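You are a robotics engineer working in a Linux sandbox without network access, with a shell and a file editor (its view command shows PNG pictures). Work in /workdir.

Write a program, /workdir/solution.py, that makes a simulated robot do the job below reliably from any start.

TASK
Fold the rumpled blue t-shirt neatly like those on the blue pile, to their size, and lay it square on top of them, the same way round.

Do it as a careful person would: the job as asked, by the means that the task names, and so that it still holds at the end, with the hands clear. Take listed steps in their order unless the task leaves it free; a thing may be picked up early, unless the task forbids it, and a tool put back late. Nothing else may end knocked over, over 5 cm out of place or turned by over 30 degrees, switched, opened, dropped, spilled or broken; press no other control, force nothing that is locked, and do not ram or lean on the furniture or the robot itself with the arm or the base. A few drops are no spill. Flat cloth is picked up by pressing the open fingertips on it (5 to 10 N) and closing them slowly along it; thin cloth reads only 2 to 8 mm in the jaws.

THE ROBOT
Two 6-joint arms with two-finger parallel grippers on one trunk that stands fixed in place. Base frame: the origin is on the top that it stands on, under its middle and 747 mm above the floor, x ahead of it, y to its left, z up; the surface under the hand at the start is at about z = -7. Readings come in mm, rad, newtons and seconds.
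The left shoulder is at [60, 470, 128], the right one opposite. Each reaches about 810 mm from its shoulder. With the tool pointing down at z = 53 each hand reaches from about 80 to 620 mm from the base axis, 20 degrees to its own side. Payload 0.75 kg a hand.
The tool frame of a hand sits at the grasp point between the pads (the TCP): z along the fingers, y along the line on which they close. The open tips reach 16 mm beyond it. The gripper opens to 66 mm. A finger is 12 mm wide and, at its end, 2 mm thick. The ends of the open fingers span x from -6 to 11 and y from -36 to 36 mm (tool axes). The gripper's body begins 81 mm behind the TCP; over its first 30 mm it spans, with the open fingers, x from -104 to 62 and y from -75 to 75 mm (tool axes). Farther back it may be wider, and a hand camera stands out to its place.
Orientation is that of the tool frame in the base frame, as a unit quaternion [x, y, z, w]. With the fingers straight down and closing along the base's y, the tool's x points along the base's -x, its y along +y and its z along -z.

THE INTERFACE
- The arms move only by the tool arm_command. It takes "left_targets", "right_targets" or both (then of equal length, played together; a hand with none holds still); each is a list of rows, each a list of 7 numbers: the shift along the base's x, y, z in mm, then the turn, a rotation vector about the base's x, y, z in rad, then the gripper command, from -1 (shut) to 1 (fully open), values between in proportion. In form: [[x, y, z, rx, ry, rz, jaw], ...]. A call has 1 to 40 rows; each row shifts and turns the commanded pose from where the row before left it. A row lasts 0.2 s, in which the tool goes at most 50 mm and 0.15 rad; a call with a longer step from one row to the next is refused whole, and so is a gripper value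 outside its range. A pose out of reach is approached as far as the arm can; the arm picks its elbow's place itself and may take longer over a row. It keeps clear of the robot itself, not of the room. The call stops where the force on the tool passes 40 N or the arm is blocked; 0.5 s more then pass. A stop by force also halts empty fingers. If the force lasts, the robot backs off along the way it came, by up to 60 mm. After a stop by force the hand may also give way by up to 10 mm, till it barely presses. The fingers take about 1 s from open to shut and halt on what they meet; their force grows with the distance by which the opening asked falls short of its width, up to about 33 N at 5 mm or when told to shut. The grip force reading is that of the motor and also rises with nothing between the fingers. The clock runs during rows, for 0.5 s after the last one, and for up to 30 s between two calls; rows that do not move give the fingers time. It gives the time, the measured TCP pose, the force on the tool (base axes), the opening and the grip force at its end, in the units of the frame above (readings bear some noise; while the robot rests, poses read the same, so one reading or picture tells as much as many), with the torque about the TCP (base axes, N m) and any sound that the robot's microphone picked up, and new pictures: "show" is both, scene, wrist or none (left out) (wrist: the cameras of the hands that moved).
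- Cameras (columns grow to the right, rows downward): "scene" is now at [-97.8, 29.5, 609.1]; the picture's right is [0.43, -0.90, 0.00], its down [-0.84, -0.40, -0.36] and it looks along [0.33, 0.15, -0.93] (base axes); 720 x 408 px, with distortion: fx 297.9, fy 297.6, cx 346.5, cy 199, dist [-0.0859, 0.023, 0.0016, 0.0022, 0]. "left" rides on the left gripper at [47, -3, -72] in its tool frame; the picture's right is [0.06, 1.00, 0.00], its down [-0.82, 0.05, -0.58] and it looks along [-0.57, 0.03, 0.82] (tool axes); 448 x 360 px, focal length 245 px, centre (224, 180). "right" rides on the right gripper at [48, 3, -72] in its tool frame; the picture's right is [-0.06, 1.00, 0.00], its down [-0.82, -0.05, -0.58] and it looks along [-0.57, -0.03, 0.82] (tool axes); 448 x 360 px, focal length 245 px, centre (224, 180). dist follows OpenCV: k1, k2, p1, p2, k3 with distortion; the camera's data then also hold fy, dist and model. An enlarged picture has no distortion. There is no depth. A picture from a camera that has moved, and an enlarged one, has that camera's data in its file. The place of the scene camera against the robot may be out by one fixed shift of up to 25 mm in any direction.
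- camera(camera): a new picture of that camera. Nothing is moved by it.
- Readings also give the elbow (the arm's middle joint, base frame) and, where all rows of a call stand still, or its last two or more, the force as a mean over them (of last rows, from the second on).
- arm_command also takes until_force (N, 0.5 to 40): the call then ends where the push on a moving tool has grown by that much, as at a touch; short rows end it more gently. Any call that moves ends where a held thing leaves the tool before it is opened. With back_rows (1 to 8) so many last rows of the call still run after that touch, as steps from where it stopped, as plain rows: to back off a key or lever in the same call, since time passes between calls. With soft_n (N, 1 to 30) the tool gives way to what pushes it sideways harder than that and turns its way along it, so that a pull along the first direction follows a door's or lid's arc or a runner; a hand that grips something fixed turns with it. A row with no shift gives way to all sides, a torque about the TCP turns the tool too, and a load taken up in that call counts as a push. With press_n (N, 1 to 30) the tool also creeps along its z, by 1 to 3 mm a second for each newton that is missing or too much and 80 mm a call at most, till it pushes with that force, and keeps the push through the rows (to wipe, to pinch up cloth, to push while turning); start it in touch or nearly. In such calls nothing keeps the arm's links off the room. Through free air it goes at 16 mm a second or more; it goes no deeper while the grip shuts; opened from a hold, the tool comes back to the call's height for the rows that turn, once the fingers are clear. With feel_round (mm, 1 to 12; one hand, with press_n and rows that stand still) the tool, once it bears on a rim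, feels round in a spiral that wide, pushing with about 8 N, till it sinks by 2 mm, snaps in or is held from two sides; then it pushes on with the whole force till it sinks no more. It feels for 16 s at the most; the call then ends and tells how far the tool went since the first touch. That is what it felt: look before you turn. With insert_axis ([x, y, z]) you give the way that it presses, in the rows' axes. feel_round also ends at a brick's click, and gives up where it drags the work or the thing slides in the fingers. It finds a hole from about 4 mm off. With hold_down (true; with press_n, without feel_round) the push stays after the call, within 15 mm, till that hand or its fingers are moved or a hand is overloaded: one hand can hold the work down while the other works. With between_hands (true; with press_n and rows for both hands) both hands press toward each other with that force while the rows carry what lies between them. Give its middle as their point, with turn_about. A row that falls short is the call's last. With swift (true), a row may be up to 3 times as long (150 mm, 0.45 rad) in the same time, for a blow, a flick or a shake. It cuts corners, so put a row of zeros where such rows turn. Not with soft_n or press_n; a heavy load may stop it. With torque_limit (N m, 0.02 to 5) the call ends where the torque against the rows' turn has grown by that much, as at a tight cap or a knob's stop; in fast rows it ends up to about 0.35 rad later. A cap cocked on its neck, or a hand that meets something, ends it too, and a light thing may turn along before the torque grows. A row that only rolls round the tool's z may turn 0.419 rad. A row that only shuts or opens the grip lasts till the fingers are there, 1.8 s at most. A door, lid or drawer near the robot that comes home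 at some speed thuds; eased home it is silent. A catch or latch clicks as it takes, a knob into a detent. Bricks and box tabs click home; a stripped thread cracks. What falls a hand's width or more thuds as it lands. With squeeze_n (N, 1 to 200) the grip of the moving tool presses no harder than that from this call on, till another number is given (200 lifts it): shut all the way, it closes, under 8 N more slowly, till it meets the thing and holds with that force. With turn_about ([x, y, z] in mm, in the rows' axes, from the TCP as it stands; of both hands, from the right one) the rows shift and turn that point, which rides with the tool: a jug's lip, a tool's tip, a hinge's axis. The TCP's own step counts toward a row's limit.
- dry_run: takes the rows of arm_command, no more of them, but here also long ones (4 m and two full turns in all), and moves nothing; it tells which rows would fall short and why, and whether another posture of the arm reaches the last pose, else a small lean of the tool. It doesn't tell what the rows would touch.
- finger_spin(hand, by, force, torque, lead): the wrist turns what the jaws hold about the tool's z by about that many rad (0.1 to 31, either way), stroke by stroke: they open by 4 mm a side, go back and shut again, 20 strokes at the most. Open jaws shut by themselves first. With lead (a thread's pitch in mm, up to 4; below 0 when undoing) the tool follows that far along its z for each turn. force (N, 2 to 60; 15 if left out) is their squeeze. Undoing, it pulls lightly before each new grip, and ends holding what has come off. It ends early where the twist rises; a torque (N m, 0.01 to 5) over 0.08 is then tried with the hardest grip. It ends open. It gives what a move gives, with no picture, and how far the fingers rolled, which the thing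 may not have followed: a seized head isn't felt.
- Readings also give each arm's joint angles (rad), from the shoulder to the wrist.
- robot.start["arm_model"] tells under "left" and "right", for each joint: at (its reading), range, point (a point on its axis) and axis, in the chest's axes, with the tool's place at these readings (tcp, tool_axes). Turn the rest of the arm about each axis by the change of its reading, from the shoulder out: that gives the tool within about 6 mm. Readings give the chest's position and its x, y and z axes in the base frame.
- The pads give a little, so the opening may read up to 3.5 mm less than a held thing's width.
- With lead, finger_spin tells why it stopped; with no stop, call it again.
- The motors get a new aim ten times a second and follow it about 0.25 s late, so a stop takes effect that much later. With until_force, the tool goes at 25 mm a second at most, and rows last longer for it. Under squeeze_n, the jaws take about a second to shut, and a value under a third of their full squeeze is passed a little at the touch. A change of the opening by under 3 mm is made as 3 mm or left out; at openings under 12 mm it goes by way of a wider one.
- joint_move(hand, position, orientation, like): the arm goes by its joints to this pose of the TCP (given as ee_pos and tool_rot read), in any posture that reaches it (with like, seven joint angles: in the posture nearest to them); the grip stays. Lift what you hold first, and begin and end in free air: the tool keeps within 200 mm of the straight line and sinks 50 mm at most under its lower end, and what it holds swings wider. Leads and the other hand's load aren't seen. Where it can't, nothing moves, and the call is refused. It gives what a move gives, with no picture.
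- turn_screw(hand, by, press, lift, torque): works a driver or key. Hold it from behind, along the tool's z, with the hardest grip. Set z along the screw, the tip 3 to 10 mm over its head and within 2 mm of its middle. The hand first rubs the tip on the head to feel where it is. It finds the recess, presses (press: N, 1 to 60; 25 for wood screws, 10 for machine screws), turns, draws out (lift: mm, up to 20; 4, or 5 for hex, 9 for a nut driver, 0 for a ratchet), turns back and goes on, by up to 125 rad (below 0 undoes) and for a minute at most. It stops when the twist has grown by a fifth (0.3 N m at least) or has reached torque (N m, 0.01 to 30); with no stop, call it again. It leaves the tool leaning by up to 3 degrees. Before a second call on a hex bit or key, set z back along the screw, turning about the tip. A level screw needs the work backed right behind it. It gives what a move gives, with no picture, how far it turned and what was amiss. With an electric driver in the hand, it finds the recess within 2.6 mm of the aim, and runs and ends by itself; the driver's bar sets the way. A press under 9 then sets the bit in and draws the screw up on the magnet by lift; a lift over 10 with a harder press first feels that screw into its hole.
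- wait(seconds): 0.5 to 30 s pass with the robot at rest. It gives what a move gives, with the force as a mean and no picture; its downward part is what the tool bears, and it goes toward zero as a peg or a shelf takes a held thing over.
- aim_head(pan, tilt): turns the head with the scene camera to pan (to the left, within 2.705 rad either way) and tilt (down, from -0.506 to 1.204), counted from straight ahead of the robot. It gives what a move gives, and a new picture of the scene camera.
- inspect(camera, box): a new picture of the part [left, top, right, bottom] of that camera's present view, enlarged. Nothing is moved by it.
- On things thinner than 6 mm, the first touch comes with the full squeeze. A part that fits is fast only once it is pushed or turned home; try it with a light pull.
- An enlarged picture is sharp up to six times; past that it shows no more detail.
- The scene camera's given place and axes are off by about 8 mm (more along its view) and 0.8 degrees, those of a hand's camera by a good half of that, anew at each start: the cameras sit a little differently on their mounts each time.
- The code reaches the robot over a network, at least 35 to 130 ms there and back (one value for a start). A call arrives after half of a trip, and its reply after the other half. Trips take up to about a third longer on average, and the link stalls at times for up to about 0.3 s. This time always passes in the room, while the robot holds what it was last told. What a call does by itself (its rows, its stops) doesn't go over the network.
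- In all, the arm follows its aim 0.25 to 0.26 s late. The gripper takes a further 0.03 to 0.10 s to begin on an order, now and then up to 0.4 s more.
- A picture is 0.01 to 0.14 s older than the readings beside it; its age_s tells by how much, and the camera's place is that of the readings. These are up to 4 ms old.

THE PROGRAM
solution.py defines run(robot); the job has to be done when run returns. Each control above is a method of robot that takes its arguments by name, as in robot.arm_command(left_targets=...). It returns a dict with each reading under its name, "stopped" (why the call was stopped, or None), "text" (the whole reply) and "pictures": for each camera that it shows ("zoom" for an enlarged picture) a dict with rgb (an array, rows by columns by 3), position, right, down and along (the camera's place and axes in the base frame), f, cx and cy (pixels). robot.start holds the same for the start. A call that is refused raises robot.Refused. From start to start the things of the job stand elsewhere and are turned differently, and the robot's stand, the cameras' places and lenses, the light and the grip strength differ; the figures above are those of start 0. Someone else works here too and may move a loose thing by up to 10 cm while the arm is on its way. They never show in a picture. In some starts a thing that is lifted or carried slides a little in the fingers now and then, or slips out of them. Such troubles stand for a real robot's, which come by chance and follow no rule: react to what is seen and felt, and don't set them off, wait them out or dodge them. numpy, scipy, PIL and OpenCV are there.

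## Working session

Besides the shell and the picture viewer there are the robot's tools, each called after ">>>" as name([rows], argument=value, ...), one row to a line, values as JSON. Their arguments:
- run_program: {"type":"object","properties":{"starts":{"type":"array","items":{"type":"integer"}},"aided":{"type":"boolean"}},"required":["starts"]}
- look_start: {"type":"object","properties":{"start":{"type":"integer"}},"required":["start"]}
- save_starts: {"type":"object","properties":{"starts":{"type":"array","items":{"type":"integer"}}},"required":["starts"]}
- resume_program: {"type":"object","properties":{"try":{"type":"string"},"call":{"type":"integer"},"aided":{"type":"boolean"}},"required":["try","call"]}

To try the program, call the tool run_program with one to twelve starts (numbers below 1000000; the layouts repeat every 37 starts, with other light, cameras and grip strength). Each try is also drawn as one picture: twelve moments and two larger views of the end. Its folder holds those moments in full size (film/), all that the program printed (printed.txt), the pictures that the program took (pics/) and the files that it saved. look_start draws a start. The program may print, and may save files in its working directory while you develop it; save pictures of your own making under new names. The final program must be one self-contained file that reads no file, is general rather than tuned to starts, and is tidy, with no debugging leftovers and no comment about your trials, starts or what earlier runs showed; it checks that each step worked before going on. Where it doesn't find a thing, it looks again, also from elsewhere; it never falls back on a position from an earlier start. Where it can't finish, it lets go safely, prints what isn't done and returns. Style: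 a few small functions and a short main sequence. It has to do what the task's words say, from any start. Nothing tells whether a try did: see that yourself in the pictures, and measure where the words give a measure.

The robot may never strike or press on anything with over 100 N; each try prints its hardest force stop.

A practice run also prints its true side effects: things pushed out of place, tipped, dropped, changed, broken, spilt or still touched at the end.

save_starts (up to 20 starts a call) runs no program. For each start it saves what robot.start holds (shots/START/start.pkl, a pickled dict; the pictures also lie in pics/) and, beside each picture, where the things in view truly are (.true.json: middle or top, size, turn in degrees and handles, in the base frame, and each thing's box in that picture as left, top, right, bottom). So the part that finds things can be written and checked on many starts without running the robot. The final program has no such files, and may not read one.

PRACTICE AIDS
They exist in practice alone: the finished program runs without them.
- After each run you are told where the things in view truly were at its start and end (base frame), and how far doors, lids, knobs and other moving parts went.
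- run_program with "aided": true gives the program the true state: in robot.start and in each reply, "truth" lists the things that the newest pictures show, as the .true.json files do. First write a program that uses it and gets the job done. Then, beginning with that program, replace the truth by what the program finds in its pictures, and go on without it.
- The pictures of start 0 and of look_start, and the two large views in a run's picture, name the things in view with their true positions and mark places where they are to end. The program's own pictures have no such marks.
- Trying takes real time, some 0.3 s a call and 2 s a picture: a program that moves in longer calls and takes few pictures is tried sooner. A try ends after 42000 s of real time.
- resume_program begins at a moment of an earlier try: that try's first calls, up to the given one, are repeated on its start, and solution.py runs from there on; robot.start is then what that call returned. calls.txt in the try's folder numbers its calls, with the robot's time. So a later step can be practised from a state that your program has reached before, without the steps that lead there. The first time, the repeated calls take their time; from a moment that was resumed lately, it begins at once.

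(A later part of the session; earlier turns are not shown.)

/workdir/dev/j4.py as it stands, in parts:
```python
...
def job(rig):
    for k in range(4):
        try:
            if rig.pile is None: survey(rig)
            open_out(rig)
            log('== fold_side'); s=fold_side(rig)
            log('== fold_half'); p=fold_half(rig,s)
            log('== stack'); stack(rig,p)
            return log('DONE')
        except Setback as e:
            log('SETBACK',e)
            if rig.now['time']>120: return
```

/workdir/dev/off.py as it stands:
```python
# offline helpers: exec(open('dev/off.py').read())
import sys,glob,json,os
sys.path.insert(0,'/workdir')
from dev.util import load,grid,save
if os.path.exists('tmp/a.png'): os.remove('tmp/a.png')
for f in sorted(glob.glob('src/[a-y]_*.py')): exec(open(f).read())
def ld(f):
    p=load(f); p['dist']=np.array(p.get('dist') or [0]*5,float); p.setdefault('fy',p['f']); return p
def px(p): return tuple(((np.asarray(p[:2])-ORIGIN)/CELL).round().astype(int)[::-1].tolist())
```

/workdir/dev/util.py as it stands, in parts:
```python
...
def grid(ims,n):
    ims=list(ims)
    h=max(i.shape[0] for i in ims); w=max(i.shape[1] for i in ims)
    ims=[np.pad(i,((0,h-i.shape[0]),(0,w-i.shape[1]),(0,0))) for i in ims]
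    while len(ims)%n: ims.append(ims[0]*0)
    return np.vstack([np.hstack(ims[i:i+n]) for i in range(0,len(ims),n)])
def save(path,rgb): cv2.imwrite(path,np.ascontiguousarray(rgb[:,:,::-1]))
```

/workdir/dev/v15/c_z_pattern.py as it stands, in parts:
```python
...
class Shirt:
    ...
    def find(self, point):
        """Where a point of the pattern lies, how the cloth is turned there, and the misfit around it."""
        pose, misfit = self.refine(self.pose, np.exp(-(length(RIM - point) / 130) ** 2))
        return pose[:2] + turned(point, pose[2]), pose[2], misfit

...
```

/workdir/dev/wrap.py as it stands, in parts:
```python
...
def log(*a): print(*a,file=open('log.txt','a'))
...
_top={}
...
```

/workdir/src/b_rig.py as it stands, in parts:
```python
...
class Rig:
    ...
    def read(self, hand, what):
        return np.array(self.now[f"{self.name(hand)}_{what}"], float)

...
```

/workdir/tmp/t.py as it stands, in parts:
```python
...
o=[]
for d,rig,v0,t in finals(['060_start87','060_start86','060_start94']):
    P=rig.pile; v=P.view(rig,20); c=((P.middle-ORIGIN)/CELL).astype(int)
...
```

>>> run_program(starts=[186,187,188,189,190,191,192,193,195,196,197,198], aided=true)

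```text
start 186: the program ran to its end; ended at 275 s after 143 calls; force stops 0; side effects: none; picture: runs/064_start186/film.png
truly, at the start (base frame, mm): rumpled blue t-shirt middle [290.0, -128.0, 16.0], its own corners (two of the hem, then the upper outer ends) [[274.0, -117.0, -8.0], [291.0, -181.0, -8.0], [302.0, -222.0, -4.0], [246.0, -39.0, -9.0]], the middle of its top edge [258.0, -239.0, -8.0], 24% lying open; folded blue t-shirt middle [255.0, 279.0, 42.0], turned 90.0 degrees; folded blue t-shirt middle [242.0, 280.0, 21.0], turned 92.0 degrees; folded blue t-shirt middle [251.0, 277.0, 1.0], turned 89.0 degrees
truly, at the end (base frame, mm): rumpled blue t-shirt middle [262.0, 266.0, 65.0], its own corners (two of the hem, then the upper outer ends) [[171.0, 227.0, 57.0], [201.0, 257.0, 63.0], [220.0, 235.0, 67.0], [227.0, 312.0, 61.0]], the middle of its top edge [160.0, 252.0, 55.0], 28% lying open; folded blue t-shirt middle [254.0, 280.0, 42.0], turned 90.0 degrees; folded blue t-shirt middle [242.0, 280.0, 21.0], turned 92.0 degrees; folded blue t-shirt middle [251.0, 277.0, 1.0], turned 89.0 degrees

start 187: the program ran to its end; ended at 268 s after 133 calls; force stops 0; side effects: none; picture: runs/064_start187/film.png
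truly, at the start (base frame, mm): rumpled blue t-shirt middle [201.0, -207.0, 20.0], its own corners (two of the hem, then the upper outer ends) [[182.0, -202.0, -4.0], [222.0, -256.0, -4.0], [247.0, -289.0, 0.0], [128.0, -140.0, -4.0]], the middle of its top edge [212.0, -321.0, -4.0], 24% lying open; folded blue t-shirt middle [184.0, 232.0, 47.0], turned 87.0 degrees; folded blue t-shirt middle [171.0, 233.0, 25.0], turned 89.0 degrees; folded blue t-shirt middle [180.0, 230.0, 5.0], turned 86.0 degrees
truly, at the end (base frame, mm): rumpled blue t-shirt middle [186.0, 227.0, 71.0], its own corners (two of the hem, then the upper outer ends) [[79.0, 209.0, 65.0], [96.0, 252.0, 74.0], [168.0, 191.0, 71.0], [164.0, 299.0, 71.0]], the middle of its top edge [113.0, 198.0, 79.0], 24% lying open; folded blue t-shirt middle [183.0, 228.0, 47.0], turned 86.0 degrees; folded blue t-shirt middle [173.0, 232.0, 25.0], turned 87.0 degrees; folded blue t-shirt middle [180.0, 230.0, 5.0], turned 86.0 degrees

start 188: the program ran to its end; ended at 412 s after 212 calls; force stops 0; side effects: none; picture: runs/064_start188/film.png
truly, at the start (base frame, mm): rumpled blue t-shirt middle [228.0, -202.0, 17.0], its own corners (two of the hem, then the upper outer ends) [[209.0, -200.0, -8.0], [257.0, -247.0, -8.0], [288.0, -276.0, -4.0], [145.0, -148.0, -8.0]], the middle of its top edge [259.0, -313.0, -7.0], 24% lying open; folded blue t-shirt middle [240.0, 218.0, 43.0], turned 91.0 degrees; folded blue t-shirt middle [227.0, 218.0, 22.0], turned 92.0 degrees; folded blue t-shirt middle [235.0, 215.0, 1.0], turned 89.0 degrees
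truly, at the end (base frame, mm): rumpled blue t-shirt middle [238.0, 214.0, 68.0], its own corners (two of the hem, then the upper outer ends) [[158.0, 215.0, 68.0], [170.0, 270.0, 57.0], [206.0, 174.0, 69.0], [221.0, 258.0, 70.0]], the middle of its top edge [130.0, 206.0, 55.0], 26% lying open; folded blue t-shirt middle [239.0, 218.0, 43.0], turned 91.0 degrees; folded blue t-shirt middle [226.0, 219.0, 22.0], turned 92.0 degrees; folded blue t-shirt middle [235.0, 215.0, 1.0], turned 89.0 degrees

start 189: the program ran to its end; ended at 417 s after 221 calls; force stops 0; side effects: none; picture: runs/064_start189/film.png
truly, at the start (base frame, mm): rumpled blue t-shirt middle [179.0, 192.0, 17.0], its own corners (two of the hem, then the upper outer ends) [[197.0, 185.0, -7.0], [165.0, 243.0, -7.0], [145.0, 280.0, -3.0], [242.0, 116.0, -8.0]], the middle of its top edge [183.0, 307.0, -7.0], 24% lying open; folded blue t-shirt middle [138.0, -195.0, 43.0], turned -94.0 degrees; folded blue t-shirt middle [151.0, -197.0, 22.0], turned -93.0 degrees; folded blue t-shirt middle [142.0, -193.0, 2.0], turned -96.0 degrees
truly, at the end (base frame, mm): rumpled blue t-shirt middle [130.0, -180.0, 67.0], its own corners (two of the hem, then the upper outer ends) [[202.0, -143.0, 62.0], [226.0, -220.0, 58.0], [167.0, -122.0, 65.0], [165.0, -199.0, 69.0]], the middle of its top edge [236.0, -201.0, 55.0], 26% lying open; folded blue t-shirt middle [137.0, -195.0, 43.0], turned -94.0 degrees; folded blue t-shirt middle [151.0, -197.0, 22.0], turned -93.0 degrees; folded blue t-shirt middle [142.0, -194.0, 2.0], turned -96.0 degrees

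start 190: the program ran to its end; ended at 293 s after 146 calls; force stops 1, the hardest at 40 N; side effects: none; picture: runs/064_start190/film.png
truly, at the start (base frame, mm): rumpled blue t-shirt middle [262.0, -199.0, 23.0], its own corners (two of the hem, then the upper outer ends) [[247.0, -187.0, -1.0], [264.0, -252.0, -1.0], [275.0, -293.0, 3.0], [219.0, -110.0, -2.0]], the middle of its top edge [231.0, -309.0, -1.0], 24% lying open; folded blue t-shirt middle [203.0, 244.0, 49.0], turned 94.0 degrees; folded blue t-shirt middle [190.0, 244.0, 28.0], turned 95.0 degrees; folded blue t-shirt middle [199.0, 241.0, 7.0], turned 92.0 degrees
truly, at the end (base frame, mm): rumpled blue t-shirt middle [206.0, 240.0, 72.0], its own corners (two of the hem, then the upper outer ends) [[98.0, 180.0, 66.0], [95.0, 251.0, 74.0], [212.0, 212.0, 83.0], [190.0, 296.0, 72.0]], the middle of its top edge [110.0, 207.0, 75.0], 26% lying open; folded blue t-shirt middle [203.0, 245.0, 49.0], turned 93.0 degrees; folded blue t-shirt middle [190.0, 245.0, 28.0], turned 95.0 degrees; folded blue t-shirt middle [199.0, 242.0, 7.0], turned 92.0 degrees

start 191: the program ran to its end; ended at 210 s after 105 calls; force stops 0; side effects: none; picture: runs/064_start191/film.png
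truly, at the start (base frame, mm): rumpled blue t-shirt middle [147.0, -170.0, 21.0], its own corners (two of the hem, then the upper outer ends) [[128.0, -168.0, -4.0], [176.0, -215.0, -4.0], [206.0, -244.0, 0.0], [64.0, -116.0, -4.0]], the middle of its top edge [177.0, -281.0, -4.0], 24% lying open
truly, at the end (base frame, mm): rumpled blue t-shirt middle [227.0, -192.0, 4.0], its own corners (two of the hem, then the upper outer ends) [[193.0, 37.0, 4.0], [260.0, 10.0, 3.0], [193.0, -311.0, 8.0], [253.0, -292.0, 27.0]], the middle of its top edge [196.0, -373.0, -2.0], 47% lying open; folded blue t-shirt middle [137.0, 192.0, 47.0], turned 92.0 degrees; folded blue t-shirt middle [124.0, 193.0, 26.0], turned 93.0 degrees; folded blue t-shirt middle [133.0, 190.0, 5.0], turned 91.0 degrees

start 192: the program ran to its end; ended at 339 s after 174 calls; force stops 0; side effects: none; picture: runs/064_start192/film.png
truly, at the start (base frame, mm): rumpled blue t-shirt middle [182.0, 146.0, 21.0], its own corners (two of the hem, then the upper outer ends) [[199.0, 138.0, -3.0], [171.0, 198.0, -3.0], [152.0, 236.0, 1.0], [242.0, 67.0, -4.0]], the middle of its top edge [192.0, 261.0, -3.0], 24% lying open; folded blue t-shirt middle [121.0, -224.0, 47.0], turned -96.0 degrees; folded blue t-shirt middle [134.0, -226.0, 26.0], turned -95.0 degrees; folded blue t-shirt middle [125.0, -222.0, 5.0], turned -97.0 degrees
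truly, at the end (base frame, mm): rumpled blue t-shirt middle [100.0, -225.0, 72.0], its own corners (two of the hem, then the upper outer ends) [[199.0, -230.0, 68.0], [156.0, -285.0, 70.0], [137.0, -197.0, 68.0], [113.0, -259.0, 85.0]], the middle of its top edge [204.0, -237.0, 70.0], 25% lying open; folded blue t-shirt middle [120.0, -221.0, 47.0], turned -96.0 degrees; folded blue t-shirt middle [133.0, -224.0, 26.0], turned -94.0 degrees; folded blue t-shirt middle [125.0, -220.0, 5.0], turned -97.0 degrees

start 193: the program ran to its end; ended at 295 s after 147 calls; force stops 0; side effects: none; picture: runs/064_start193/film.png
truly, at the start (base frame, mm): rumpled blue t-shirt middle [295.0, -241.0, 21.0], its own corners (two of the hem, then the upper outer ends) [[276.0, -239.0, -3.0], [324.0, -285.0, -3.0], [355.0, -314.0, 1.0], [212.0, -188.0, -4.0]], the middle of its top edge [326.0, -351.0, -3.0], 24% lying open; folded blue t-shirt middle [176.0, 163.0, 47.0], turned 96.0 degrees; folded blue t-shirt middle [163.0, 162.0, 26.0], turned 97.0 degrees; folded blue t-shirt middle [172.0, 160.0, 5.0], turned 95.0 degrees
truly, at the end (base frame, mm): rumpled blue t-shirt middle [180.0, 157.0, 71.0], its own corners (two of the hem, then the upper outer ends) [[82.0, 141.0, 69.0], [106.0, 198.0, 64.0], [143.0, 113.0, 75.0], [174.0, 199.0, 68.0]], the middle of its top edge [73.0, 143.0, 65.0], 27% lying open; folded blue t-shirt middle [176.0, 163.0, 47.0], turned 96.0 degrees; folded blue t-shirt middle [163.0, 162.0, 26.0], turned 97.0 degrees; folded blue t-shirt middle [172.0, 160.0, 5.0], turned 95.0 degrees

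start 195: the program ran to its end; ended at 148 s after 85 calls; force stops 1, the hardest at 53 N; side effects: shop shirt is still touched; picture: runs/064_start195/film.png
truly, at the start (base frame, mm): rumpled blue t-shirt middle [165.0, -199.0, 23.0], its own corners (two of the hem, then the upper outer ends) [[148.0, -190.0, -1.0], [177.0, -251.0, -1.0], [195.0, -289.0, 3.0], [106.0, -120.0, -1.0]], the middle of its top edge [155.0, -313.0, -1.0], 24% lying open; folded blue t-shirt middle [198.0, 261.0, 50.0], turned 90.0 degrees; folded blue t-shirt middle [185.0, 262.0, 29.0], turned 91.0 degrees; folded blue t-shirt middle [193.0, 259.0, 8.0], turned 89.0 degrees
truly, at the end (base frame, mm): rumpled blue t-shirt middle [319.0, -16.0, 5.0], its own corners (two of the hem, then the upper outer ends) [[382.0, 228.0, 11.0], [225.0, 116.0, -2.0], [201.0, -222.0, 12.0], [323.0, -60.0, 2.0]], the middle of its top edge [432.0, -144.0, -5.0], 65% lying open; folded blue t-shirt middle [193.0, 259.0, 8.0], turned 89.0 degrees; folded blue t-shirt middle [185.0, 262.0, 29.0], turned 91.0 degrees; folded blue t-shirt middle [197.0, 261.0, 50.0], turned 90.0 degrees

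start 196: the program ran to its end; ended at 298 s after 145 calls; force stops 0; side effects: none; picture: runs/064_start196/film.png
truly, at the start (base frame, mm): rumpled blue t-shirt middle [253.0, -268.0, 22.0], its own corners (two of the hem, then the upper outer ends) [[235.0, -262.0, -3.0], [273.0, -317.0, -3.0], [297.0, -352.0, 1.0], [182.0, -199.0, -3.0]], the middle of its top edge [261.0, -382.0, -3.0], 24% lying open; folded blue t-shirt middle [205.0, 158.0, 48.0], turned 92.0 degrees; folded blue t-shirt middle [191.0, 158.0, 27.0], turned 93.0 degrees
truly, at the end (base frame, mm): rumpled blue t-shirt middle [207.0, 144.0, 73.0], its own corners (two of the hem, then the upper outer ends) [[120.0, 106.0, 62.0], [150.0, 161.0, 67.0], [170.0, 98.0, 76.0], [195.0, 141.0, 72.0]], the middle of its top edge [114.0, 134.0, 60.0], 27% lying open; folded blue t-shirt middle [204.0, 158.0, 48.0], turned 92.0 degrees; folded blue t-shirt middle [191.0, 159.0, 27.0], turned 93.0 degrees; folded blue t-shirt middle [200.0, 156.0, 6.0], turned 90.0 degrees

start 197: the program ran to its end; ended at 221 s after 108 calls; force stops 2, the hardest at 40 N; side effects: shop shirt is still touched; picture: runs/064_start197/film.png
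truly, at the start (base frame, mm): rumpled blue t-shirt middle [153.0, -241.0, 25.0], its own corners (two of the hem, then the upper outer ends) [[135.0, -235.0, 1.0], [170.0, -292.0, 1.0], [192.0, -327.0, 5.0], [85.0, -169.0, 1.0]], the middle of its top edge [155.0, -356.0, 1.0], 24% lying open; folded blue t-shirt middle [155.0, 195.0, 52.0], turned 84.0 degrees; folded blue t-shirt middle [142.0, 198.0, 30.0], turned 85.0 degrees; folded blue t-shirt middle [150.0, 193.0, 10.0], turned 82.0 degrees
truly, at the end (base frame, mm): rumpled blue t-shirt middle [49.0, -175.0, 141.0], its own corners (two of the hem, then the upper outer ends) [[48.0, -139.0, 4.0], [117.0, -101.0, 73.0], [101.0, -194.0, 104.0], [10.0, -216.0, 92.0]], the middle of its top edge [50.0, -203.0, 302.0], 15% lying open; folded blue t-shirt middle [155.0, 196.0, 52.0], turned 84.0 degrees; folded blue t-shirt middle [142.0, 198.0, 30.0], turned 85.0 degrees; folded blue t-shirt middle [150.0, 194.0, 10.0], turned 82.0 degrees

start 198: the program ran to its end; ended at 298 s after 157 calls; force stops 0; side effects: none; picture: runs/064_start198/film.png
truly, at the start (base frame, mm): rumpled blue t-shirt middle [238.0, -104.0, 22.0], its own corners (two of the hem, then the upper outer ends) [[220.0, -98.0, -2.0], [255.0, -155.0, -2.0], [278.0, -190.0, 2.0], [171.0, -32.0, -3.0]], the middle of its top edge [240.0, -219.0, -2.0], 24% lying open; folded blue t-shirt middle [172.0, 247.0, 48.0], turned 93.0 degrees; folded blue t-shirt middle [159.0, 247.0, 27.0], turned 94.0 degrees; folded blue t-shirt middle [168.0, 244.0, 7.0], turned 91.0 degrees
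truly, at the end (base frame, mm): rumpled blue t-shirt middle [177.0, 245.0, 73.0], its own corners (two of the hem, then the upper outer ends) [[94.0, 258.0, 68.0], [95.0, 297.0, 62.0], [145.0, 211.0, 78.0], [154.0, 297.0, 73.0]], the middle of its top edge [73.0, 214.0, 74.0], 26% lying open; folded blue t-shirt middle [171.0, 247.0, 48.0], turned 93.0 degrees; folded blue t-shirt middle [159.0, 247.0, 27.0], turned 94.0 degrees; folded blue t-shirt middle [168.0, 245.0, 7.0], turned 91.0 degrees
```

```bash
cd /workdir; python3 dev/brief.py '064_*'; python3 dev/res.py 300 '064_*'
```

```text
064:186 E484 .97F .97T .97T .98 [172 428 0.9] [176 230 0.91] [[3,2],[0,-3]]n23 [[5,4],[4,1]]n28 [[5,4],[4,2]]n28 [ 5 3 -4] emblem 0.93 [4 3] out 8.0 c [-8,14] neck [94,28] mid/top 13.0 36.0 #142 t275 DONE;
064:187 E400 .97F .96T .98T .98 [169 424 0.91] PM94 fold_half.move [-1 -4 0 -1] [170 215 0.91] [-6 -9 -6] emblem 0.0 False out 0.0 c [-3,1] neck [68,35] mid/top 14.0 52.0 #132 t268 SETBACK the shirt does not lie flat on the pile;
064:188 E468 .98x .94x .8x .97F .97T .97T .98 [176 428 0.89] [171 228 0.9] [[8,3],[9,-16]]n-5 [[14,7],[17,2]]n10 [[16,7],[17,2]]n10 [16 6 -4] emblem 0.89 [17 4] out 4.0 c [1,4] neck [109,10] mid/top 15.0 41.0 #211 t412 DONE;
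064:189 ME640 .77x .98F .9T .97T .97 [172 422 0.92] [190 226 0.88] [[35,24],[26,21]]n29 [[40,19],[33,1]]n6 [[19,3],[15,-8]]n0 [[15,0],[12,-5]]n-1 [[15,0],[10,-4]]n-1 [15 -0 0] emblem 0.95 [10 -3] out 0.0 c [-8,-14] neck [99,-1] mid/top 14.0 37.0 #220 t417 DONE;
064:190 E448 .97F .94T .98T .98 [173 428 0.94] [174 210 0.91] STOP#118 stopped in row 2 (right hand): [[-10,-7],[-9,4]]n32 [[-10,-8],[-6,6]]n33 [[-10,-7],[-6,5]]n33 [-10 -6 6] emblem 0.95 [-6 -1] out 0.0 c [-3,5] neck [95,33] mid/top 13.0 36.0 #145 t292 DONE;
064:191 E372 .96F .95T .97T .96 171 426 0.82 #104 t210 SETBACK a fold did not come out neat;
064:192 ME632 .89x .98F .94T .97 [175 422 0.9] [185 219 0.88] [[-8,7],[-12,24]]n27 PM160 tidy.stroke.shift [-1 3 0 0] [[-9,3],[-10,18]]n22 [[-5,2],[-4,7]]n7 [[-5,2],[-4,7]]n7 [-5 2 4] emblem 0.95 [-4 4] out 0.0 c [-19,6] neck [85,7] mid/top 15.0 39.0 #173 t339 DONE;
064:193 E424 .95F .95T .96T .97 [170 418 0.9] [174 220 0.92] [[1,7],[3,-8]]n-2 [[5,8],[9,2]]n9 [[5,8],[9,2]]n9 [ 5 7 -4] emblem 1.02 [9 5] out 0.0 c [-3,6] neck [105,9] mid/top 14.0 38.0 #146 t295 DONE;
064:195 E424 .99x .97T STOP#84 stopped in row 1 (right hand): #85 t148 SETBACK the fingers did not catch the cloth;
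064:196 E432 .97F .96T .96T .95 [168 419 0.88] [171 232 0.92] [[5,-4],[-1,-14]]n3 [[13,0],[10,5]]n21 [[13,0],[10,5]]n21 [13 0 -2] emblem 0.92 [10 4] out 0.0 c [-3,14] neck [91,21] mid/top 15.0 40.0 #144 t298 DONE;
064:197 E360 .92F .93T .85x .93F .79x STOP#107 stopped in row 13 (left hand): STOP#108 stopped in row 5 (left hand): #108 t221 SETBACK the shirt slipped out of the fingers;
064:198 E408 .95F .97T .98T .97 [170 424 0.87] [172 215 0.88] [[0,6],[-1,-6]]n17 [[2,7],[3,3]]n28 [[0,9],[3,4]]n28 [-0 9 0] emblem 0.97 [3 5] out 0.0 c [-6,2] neck [100,28] mid/top 15.0 37.0 #156 t298 DONE;
```

View /workdir/tmp/a.png

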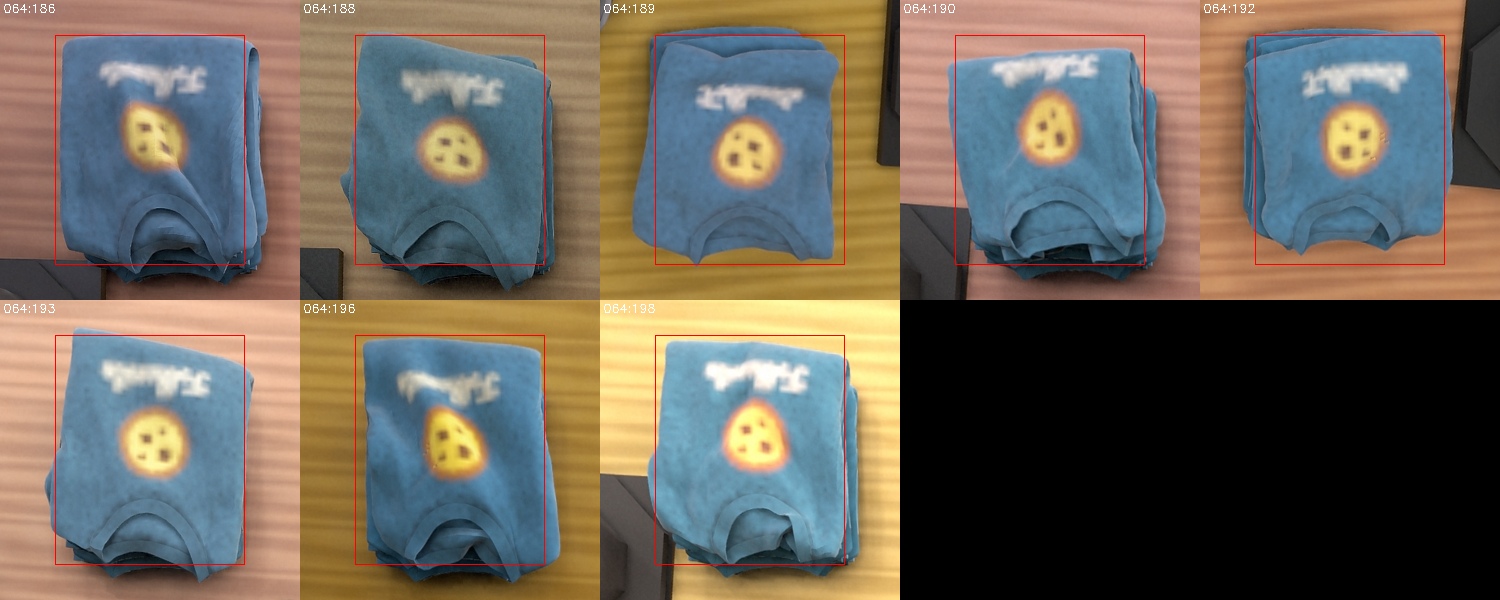

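```bash
cd /workdir && mkdir -p dev/v16 && cp src/*.py dev/v16/; cat dev/seq.py dev/lg.sh; python3 - <<'EOF'
exec(open('dev/off.py').read())
o=[]
for d in ('187','189'):
    for f in sorted(glob.glob(f'runs/064_start{d}/v*_wp.png'))[:6]: o.append(cv2.imread(f)[...,::-1])
save('tmp/a.png',grid(o,5))
EOF
bash dev/lg.sh 064_start195 58 85; bash dev/lg.sh 064_start190 115 120
```

```text
# usage: seq.py ncols scale run:fromcall:tocall ... -> top views without repeats
import sys,glob,cv2,numpy as np
n,k=int(sys.argv[1]),float(sys.argv[2]); o=[]
for a in sys.argv[3:]:
    d,lo,hi=a.split(':'); fs=[f for f in sorted(glob.glob(f'runs/{d}/v*_top.png')) if int(lo)<=int(f[-11:-8])<=int(hi)]; c=[int(f[-11:-8]) for f in fs]+[9999]
    for i,f in enumerate(fs):
        if c[i+1]-c[i]<=4: continue
        im=(255*(cv2.resize(cv2.imread(f)[25:300,30:430],None,fx=k,fy=k,interpolation=cv2.INTER_AREA)/255)**.8).astype(np.uint8)
        cv2.putText(im,f"{d.split('start')[1]}:{c[i]}",(2,11),0,0.4,(255,255,255),1); o.append(im)
o+=[o[0]*0]*(-len(o)%n); cv2.imwrite('tmp/a.png',np.vstack([np.hstack(o[i:i+n]) for i in range(0,len(o),n)]))
# usage: lg.sh run from to [T]
awk -v a=$2 -v b=$3 'match($0,/#[0-9]+ /){n=substr($0,RSTART+1,RLENGTH-2)+0} n>=a&&n<=b' runs/$1/log.txt | sed 's/ t[0-9.]* r[0-9]* / /; s/^[a-z_]*\.\([a-z_]*\.\)/\1/; s/  */ /g' | if [ -z "$4" ]; then sed 's/ T\[.*//'; else cat; fi | cut -c1-230
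pinch.grip #58 |r [162,-106,-1] h126 t3 F[0,-1,7] g1.9
pinch.shift #59 |r [160,-113,16] h126 t2 F[0,0,-6] g1.9
lay_out.move #60 |l [72,173,304] h-90 t1 F[0,-16,6] g2.6 |r [55,-286,318] h90 t2 F[-1,14,4] g1.9
lay_out.move #61 |l [65,180,273] h-89 t0 F[1,-21,6] g2.6 |r [53,-300,275] h91 t0 F[0,20,6] g1.9
lay_out.move #62 |l [397,185,14] h-90 t30 F[-11,-2,0] g2.6 |r [403,-294,9] h92 t31 F[-11,4,0] g1.9
shirt 0.97 [310. 147. 192.] 5.8 up 73112.0
HOLD spots [[-93.0, -19.0], [-3.0, 451.0]] -> ([[99.0, 20.0], [115.0, 379.0]], ['left', 'right'])
release.grip #64 |l [394,177,14] h-91 t30 F[-2,1,0] g25.5 |r [408,-304,8] h91 t31 F[-6,-2,0] g25.9
release.move #65 |l [428,197,87] h-90 t3 F[11,-7,0] g25.5 |r [431,-305,84] h91 t3 F[11,4,0] g25.9
press.move #66 |l [223,108,65] h-77 t3 F[1,-1,3] g39.6 |r [275,-252,63] h102 t2 F[1,0,5] g40.0
press.settle #67 |l [220,113,9] h-77 t0 F[0,-2,4] g39.6 |r [276,-252,8] h102 t0 F[0,0,5] g40.0
touch.grip #68 |l [221,111,0] h-77 t1 F[1,0,15] g39.6 |r [277,-252,-3] h102 t1 F[-3,-3,28] g38.5
pinch.grip #69 |l [224,111,0] h-77 t1 F[3,-2,16] g4.1 |r [278,-251,-3] h102 t1 F[-5,-4,21] g0.0
pinch.shift #70 |r [272,-254,54] h102 t2 F[0,1,-6] g14.1
press.settle #71 |r [280,-250,22] h102 t9 F[2,2,4] g48.1
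touch.grip #72 |r [280,-249,7] h102 t9 F[1,0,3] g48.1
touch.grip #73 |r [280,-249,1] h102 t9 F[-3,-1,17] g48.5
pinch.grip #74 |r [277,-251,-2] h102 t9 F[-3,-2,3] g0.0
pinch.shift #75 |r [276,-253,63] h102 t8 F[1,0,-5] g14.1
press.settle #76 |r [276,-250,20] h102 t6 F[-6,-5,0] g56.2
touch.grip #77 |r [279,-248,6] h102 t6 F[2,1,4] g56.2
touch.grip #78 |r [279,-248,0] h101 t6 F[-2,-2,20] g54.8
pinch.grip #79 |r [281,-248,-3] h102 t6 F[3,1,5] g0.0
pinch.shift #80 |r [274,-252,58] h102 t7 F[0,0,-6] g14.1
press.settle #81 |r [277,-249,22] h102 t1 F[3,2,2] g65.9
touch.grip #82 |r [278,-248,8] h102 t2 F[1,0,5] g65.9
touch.grip #83 |r [278,-248,-2] h102 t2 F[-1,-1,31] g65.9
pinch.grip #84 stopped in row 1 (right hand): the force on the tool passed its limit at 53 N (t |r [280,-248,-2] h102 t2 F[-2,-3,0] g57.7
pinch.shift #85 |r [272,-249,63] h102 t0 F[1,0,-6] g14.1
SETBACK the fingers did not catch the cloth
align.settle #116 |l [163,300,83] h-172 t32 F[11,-30,2] g9.0 |r [175,182,80] h-172 t45 F[-1,33,-6] g7.8
OFFSET [-28. -3. 2.] emblem 0.78 [-33. -8.] out 0.0
TRUEP c [-23, -2] corners [[-93, -100], [81, -76], [77, 89], [-110, 85]] neck [70, 12] mid/top 18.0 50.0 open 0.25
align.settle #118 stopped in row 2 (right hand): the force on the tool passed its limit at 40 N (t |l [159,295,87] h-170 t34 F[10,-13,4] g8.2 |r [163,184,86] h-171 t46 F[-2,6,-1] g7.4
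align.settle #119 |l [150,299,86] h-172 t33 F[-3,-15,-1] g8.3 |r [161,183,81] h-173 t45 F[1,26,-2] g7.7
OFFSET [-16. -3. 2.] emblem 0.79 [-19. -10.] out 0.0
TRUEP c [-10, -3] corners [[-81, -104], [97, -69], [89, 86], [-99, 82]] neck [85, 13] mid/top 18.0 54.0 open 0.24
```

View /workdir/tmp/a.png

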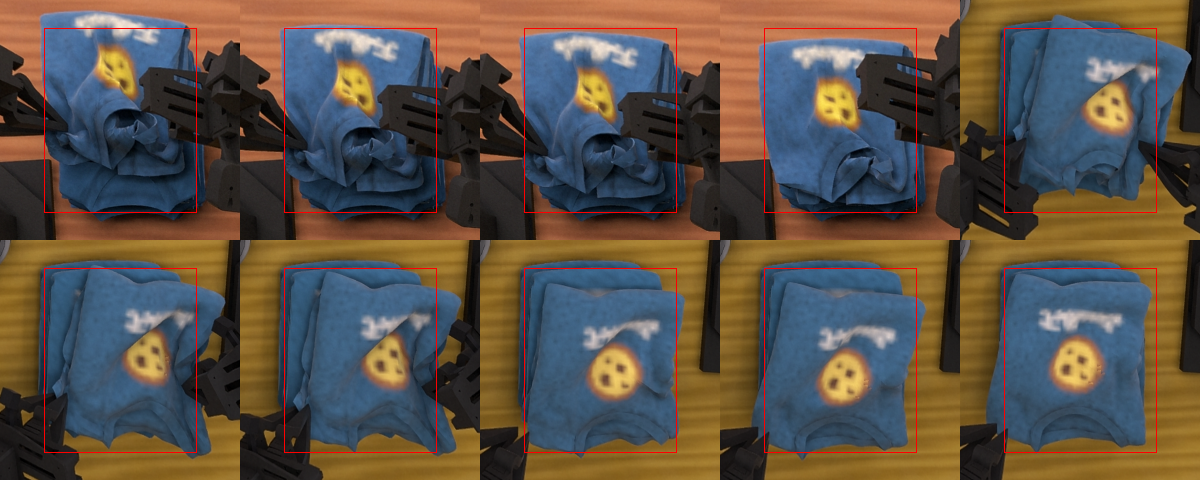

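```bash
cd /workdir && python3 dev/seq.py 5 0.72 064_start195:20:90 064_start191:20:110 064_start197:20:110; grep -h "^survey \|^shirt\|^HOLD\|^FOLDED" runs/064_start{195,191,197}/log.txt | cut -c1-150; bash dev/lg.sh 064_start197 100 110
```

```text
survey 1.0 [ 4.24e+02 -1.00e-02] pile [197. 262.] -180.0 188 226 57.4 table -4.0
shirt 0.99 [130. -84. 274.] 3.3 down 71108.0
HOLD spots [[-252.0, 292.0], [208.0, 262.0]] -> None
shirt 0.97 [310. 147. 192.] 5.8 up 73112.0
HOLD spots [[-93.0, -19.0], [-3.0, 451.0]] -> ([[99.0, 20.0], [115.0, 379.0]], ['left', 'right'])
survey 1.0 [ 3.72e+02 -5.00e-02] pile [137. 192.] -177.8 191 231 55.2 table -4.0
shirt 0.96 [464.  58. 131.] 4.7 up 71468.0
HOLD spots [[153.0, 25.0], [-228.0, 323.0]] -> ([[152.0, 0.0], [115.0, 379.0]], ['right'])
shirt 0.95 [217.  44. 186.] 6.5 down 99184.0
HOLD spots [[-130.0, 23.0], [-106.0, 396.0]] -> ([[99.0, 20.0], [115.0, 379.0]], ['left', 'right'])
shirt 0.97 [263.  57. 184.] 3.9 up 86340.0
HOLD spots [[-90.0, 22.0], [-78.0, 390.0]] -> ([[99.0, 20.0], [115.0, 379.0]], ['left', 'right'])
shirt 0.96 [263.  50. 184.] 5.0 down 86316.0
FOLDED turn 3.0 near,far,right,left [  59.  373. -403.   30.] size 314 432 0.76
FOLDED turn 3.0 near,far,right,left [  41.  302. -406.  -14.] size 262 392 0.72
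FOLDED turn -2.5 near,far,right,left [ 139.  315. -383.   40.] size 176 424 0.76
FOLDED turn 0.5 near,far,right,left [ 145.  316. -396.   30.] size 171 426 0.82
survey 1.0 [3.6e+02 1.1e-01] pile [155. 195.] 174.8 186 228 58.6 table -4.0
shirt 0.92 [467.  21. 123.] 6.0 up 64680.0
HOLD spots [[153.0, 33.0], [-163.0, 293.0]] -> ([[152.0, 0.0], [115.0, 379.0]], ['right'])
shirt 0.93 [228.  20. 184.] 9.0 down 83552.0
HOLD spots [[-113.0, 11.0], [-49.0, 385.0]] -> ([[99.0, 20.0], [115.0, 379.0]], ['left', 'right'])
shirt 0.85 [213.  57. 195.] 14.9 up 77508.0
HOLD spots [[-115.0, 72.0], [16.0, 415.0]] -> None
shirt 0.93 [508.  -4. 123.] 8.3 up 48924.0
HOLD spots [[196.0, 56.0], [-180.0, 366.0]] -> ([[152.0, 0.0], [115.0, 379.0]], ['right'])
shirt 0.79 [279.  33. 183.] 19.8 up 58756.0
HOLD spots [[-58.0, 20.0], [-1.0, 394.0]] -> None
press.move #102 |r [186,-55,56] h122 t4 F[1,3,4] g40.1
press.settle #103 |r [187,-55,14] h123 t3 F[1,2,7] g40.3
touch.grip #104 |r [187,-54,12] h123 t4 F[1,3,10] g40.1
pinch.grip #105 |r [190,-53,12] h123 t4 F[2,6,11] g5.1
pinch.shift #106 |r [187,-62,23] h123 t2 F[0,-1,-4] g4.9
lay_out.move #107 stopped in row 13 (left hand): the force on the tool passed its limit at 40 N (t |l [215,98,294] h-97 t3 F[-6,5,-8] g1.4 |r [180,-152,304] h91 t2 F[2,7,4] g4.8
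lay_out.move #108 stopped in row 5 (left hand): the force on the tool passed its limit at 40 N (th |l [104,141,304] h-97 t1 F[-2,6,-2] g0.0 |r [66,-163,296] h85 t0 F[0,-8,-8] g4.8
SETBACK the shirt slipped out of the fingers
```

View /workdir/tmp/a.png

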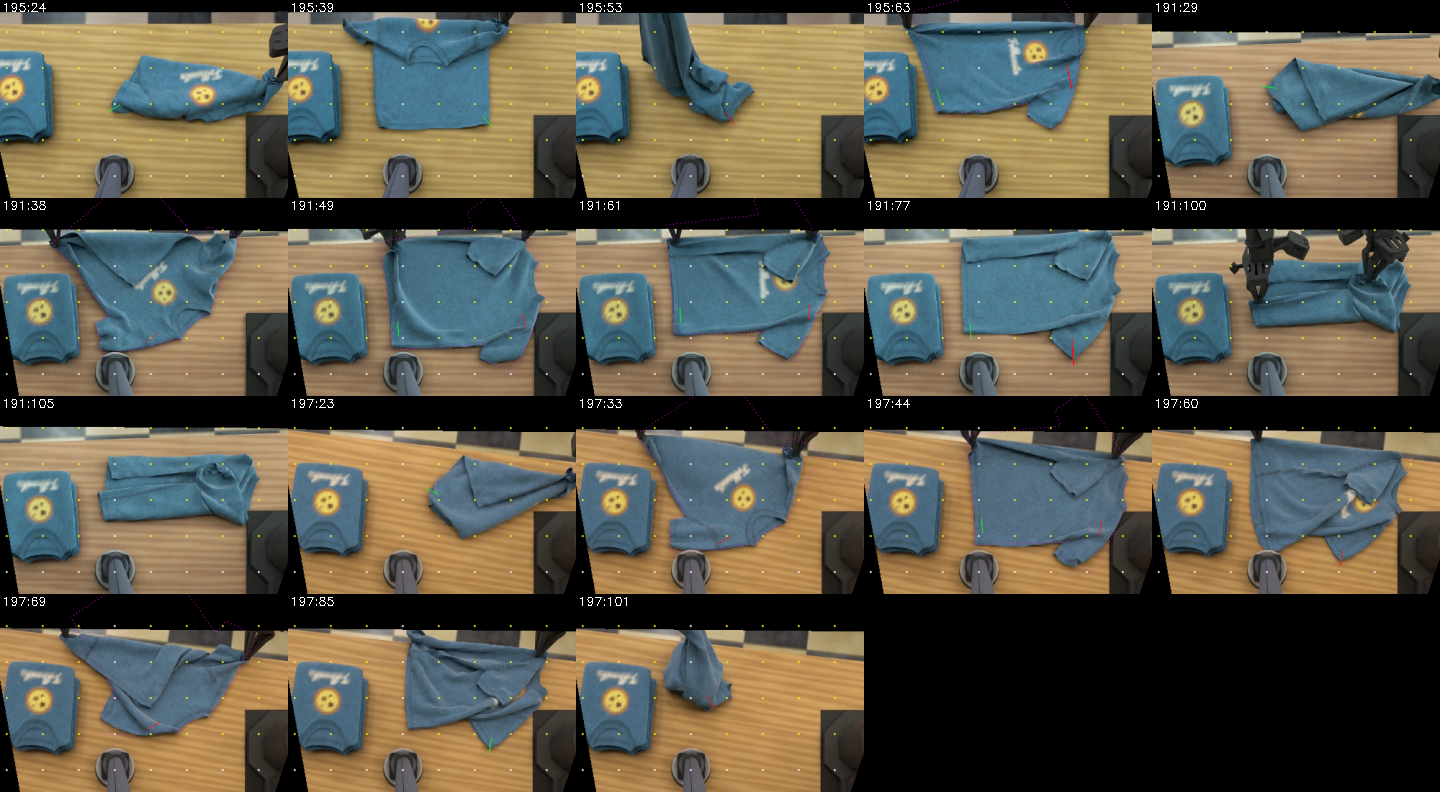

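```bash
cd /workdir && python3 - <<'EOF'
exec(open('dev/off.py').read())
import re
o=[]
for d in ('064_start191','063_start123','060_start86','064_start190'):
    s=open(f'runs/{d}/log.txt').read(); i=s.find('== fold_side'); n=int(re.findall(r'#(\d+) ',s[:i])[-1])
    fs=[f for f in sorted(glob.glob(f'runs/{d}/v*_top.png')) if int(f[-11:-8])>n][:4]
    for f in fs: o.append(cv2.resize((255*(cv2.imread(f)[45:275,130:420,::-1]/255)**.8).astype(np.uint8),None,fx=1.15,fy=1.15))
save('tmp/a.png',grid(o,4))
EOF
bash dev/lg.sh 064_start191 72 104; grep -h "^survey " runs/0{45,46,47,48,59,60,61,63,64}_*/log.txt | awk '{print $3,$4,$5}' | tr -d '[]' | awk '{print $1+0,$2+0}' | sort -n | uniq | tr '\n' ';'
```

```text
lay_out.move #72 |l [353,37,7] h-86 t30 F[-12,9,1] g3.5 |r [367,-336,4] h94 t31 F[-9,0,2] g3.9
shirt 0.96 [263. 50. 184.] 5.0 down 86316.0
release.grip #74 |l [352,35,7] h-87 t31 F[3,-3,0] g25.5 |r [362,-336,7] h94 t34 F[-12,-1,18] g22.4
release.move #75 |l [382,45,73] h-87 t2 F[13,-14,1] g25.5 |r [395,-339,79] h94 t0 F[9,3,0] g25.9
park.move #76 |l [304,475,257] h-45 t2 F[7,0,3] g25.5 |r [304,-479,243] h45 t1 F[2,0,-6] g25.9
== fold_side
FOLDED turn 3.0 near,far,right,left [ 59. 373. -403. 30.] size 314 432 0.76
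press.move #78 |l [115,26,48] h-87 t4 F[0,-1,3] g39.5 |r [48,-264,55] h92 t4 F[1,0,5] g39.9
press.settle #79 |l [116,22,4] h-87 t3 F[-2,-1,3] g39.5 |r [46,-261,1] h93 t3 F[-1,0,4] g39.9
touch.grip #80 |l [116,21,-4] h-87 t3 F[-1,1,15] g39.4 |r [46,-259,-6] h93 t3 F[-1,-3,19] g40.0
pinch.grip #81 |l [121,21,-3] h-87 t3 F[2,2,15] g2.4 |r [46,-258,-6] h93 t3 F[0,0,16] g0.0
pinch.shift #82 |r [47,-265,57] h94 t4 F[0,1,-7] g14.0
press.settle #83 |r [47,-257,15] h92 t16 F[0,2,5] g48.0
touch.grip #84 |r [47,-257,10] h93 t16 F[1,0,5] g48.0
touch.grip #85 |r [47,-257,5] h93 t16 F[-2,0,5] g48.0
touch.grip #86 |r [47,-257,2] h93 t16 F[-1,-4,14] g47.9
pinch.grip #87 |r [47,-257,0] h93 t16 F[-2,-2,5] g0.0
pinch.shift #88 |r [49,-262,65] h93 t16 F[0,2,-6] g14.0
press.settle #89 |r [72,-255,17] h93 t2 F[0,1,6] g48.0
touch.grip #90 |r [73,-255,11] h93 t2 F[0,1,5] g48.0
touch.grip #91 |r [72,-256,6] h93 t2 F[0,1,5] g48.0
touch.grip #92 |r [72,-256,1] h93 t2 F[1,1,6] g48.0
touch.grip #93 |r [72,-256,-4] h93 t2 F[0,1,5] g48.0
touch.grip #94 |r [72,-255,-5] h92 t2 F[-1,-4,9] g48.0
pinch.grip #95 |r [73,-255,-5] h92 t2 F[0,0,6] g2.9
pinch.shift #96 |l [118,29,4] h-87 t4 F[0,0,-5] g2.3 |r [72,-261,20] h92 t2 F[1,0,-8] g2.9
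fold_side.move #97 |l [86,17,14] h-87 t10 F[2,-10,-2] g2.3 |r [28,-294,15] h107 t0 F[0,8,-2] g2.9
FOLDED turn 3.0 near,far,right,left [ 41. 302. -406. -14.] size 262 392 0.72
fold_side.move #99 |l [186,26,21] h-87 t30 F[-5,9,0] g2.3 |r [253,-285,10] h107 t31 F[-6,-3,3] g2.9
FOLDED turn -2.5 near,far,right,left [ 139. 315. -383. 40.] size 176 424 0.76
fold_side.move #101 |l [207,25,10] h-87 t30 F[-6,10,1] g2.3 |r [262,-285,8] h107 t30 F[-7,-3,3] g2.9
release.grip #102 |l [207,25,9] h-87 t30 F[4,-6,1] g26.2 |r [262,-286,9] h107 t30 F[-7,-4,10] g24.6
release.move #103 |l [232,29,79] h-87 t2 F[0,0,-4] g26.3 |r [287,-280,92] h107 t1 F[7,5,1] g25.9
park.move #104 |l [301,473,259] h-46 t2 F[-4,0,-6] g26.3 |r [300,-476,240] h46 t1 F[-2,0,-5] g25.9
FOLDED turn 0.5 near,far,right,left [ 145. 316. -396. 30.] size 171 426 0.82
SETBACK a fold did not come out neat
268 -0.01;308 -0.03;356 0.11;360 0.11;368 -0.04;368 -0.1;372 -0.05;396 -0.02;396 0.04;400 0.04;408 -0.01;408 -0.05;412 -0.03;420 -0.1;420 -0.11;424 -0.01;424 -0.1;424 -0.11;428 -0.01;428 0.01;432 -0.03;436 -0.03;440 -0.07;440 0;448 -0.06;448 -0.09;460 0.1;468 -0.02;468 0;480 -0.01;480 -0.05;484 -0.01;592 -0.08;600 0.11;628 -0.08;632 -0.08;636 -0.04;636 -0.05;640 -0.07;644 0.09;684 -0.19;748 0.19;
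```

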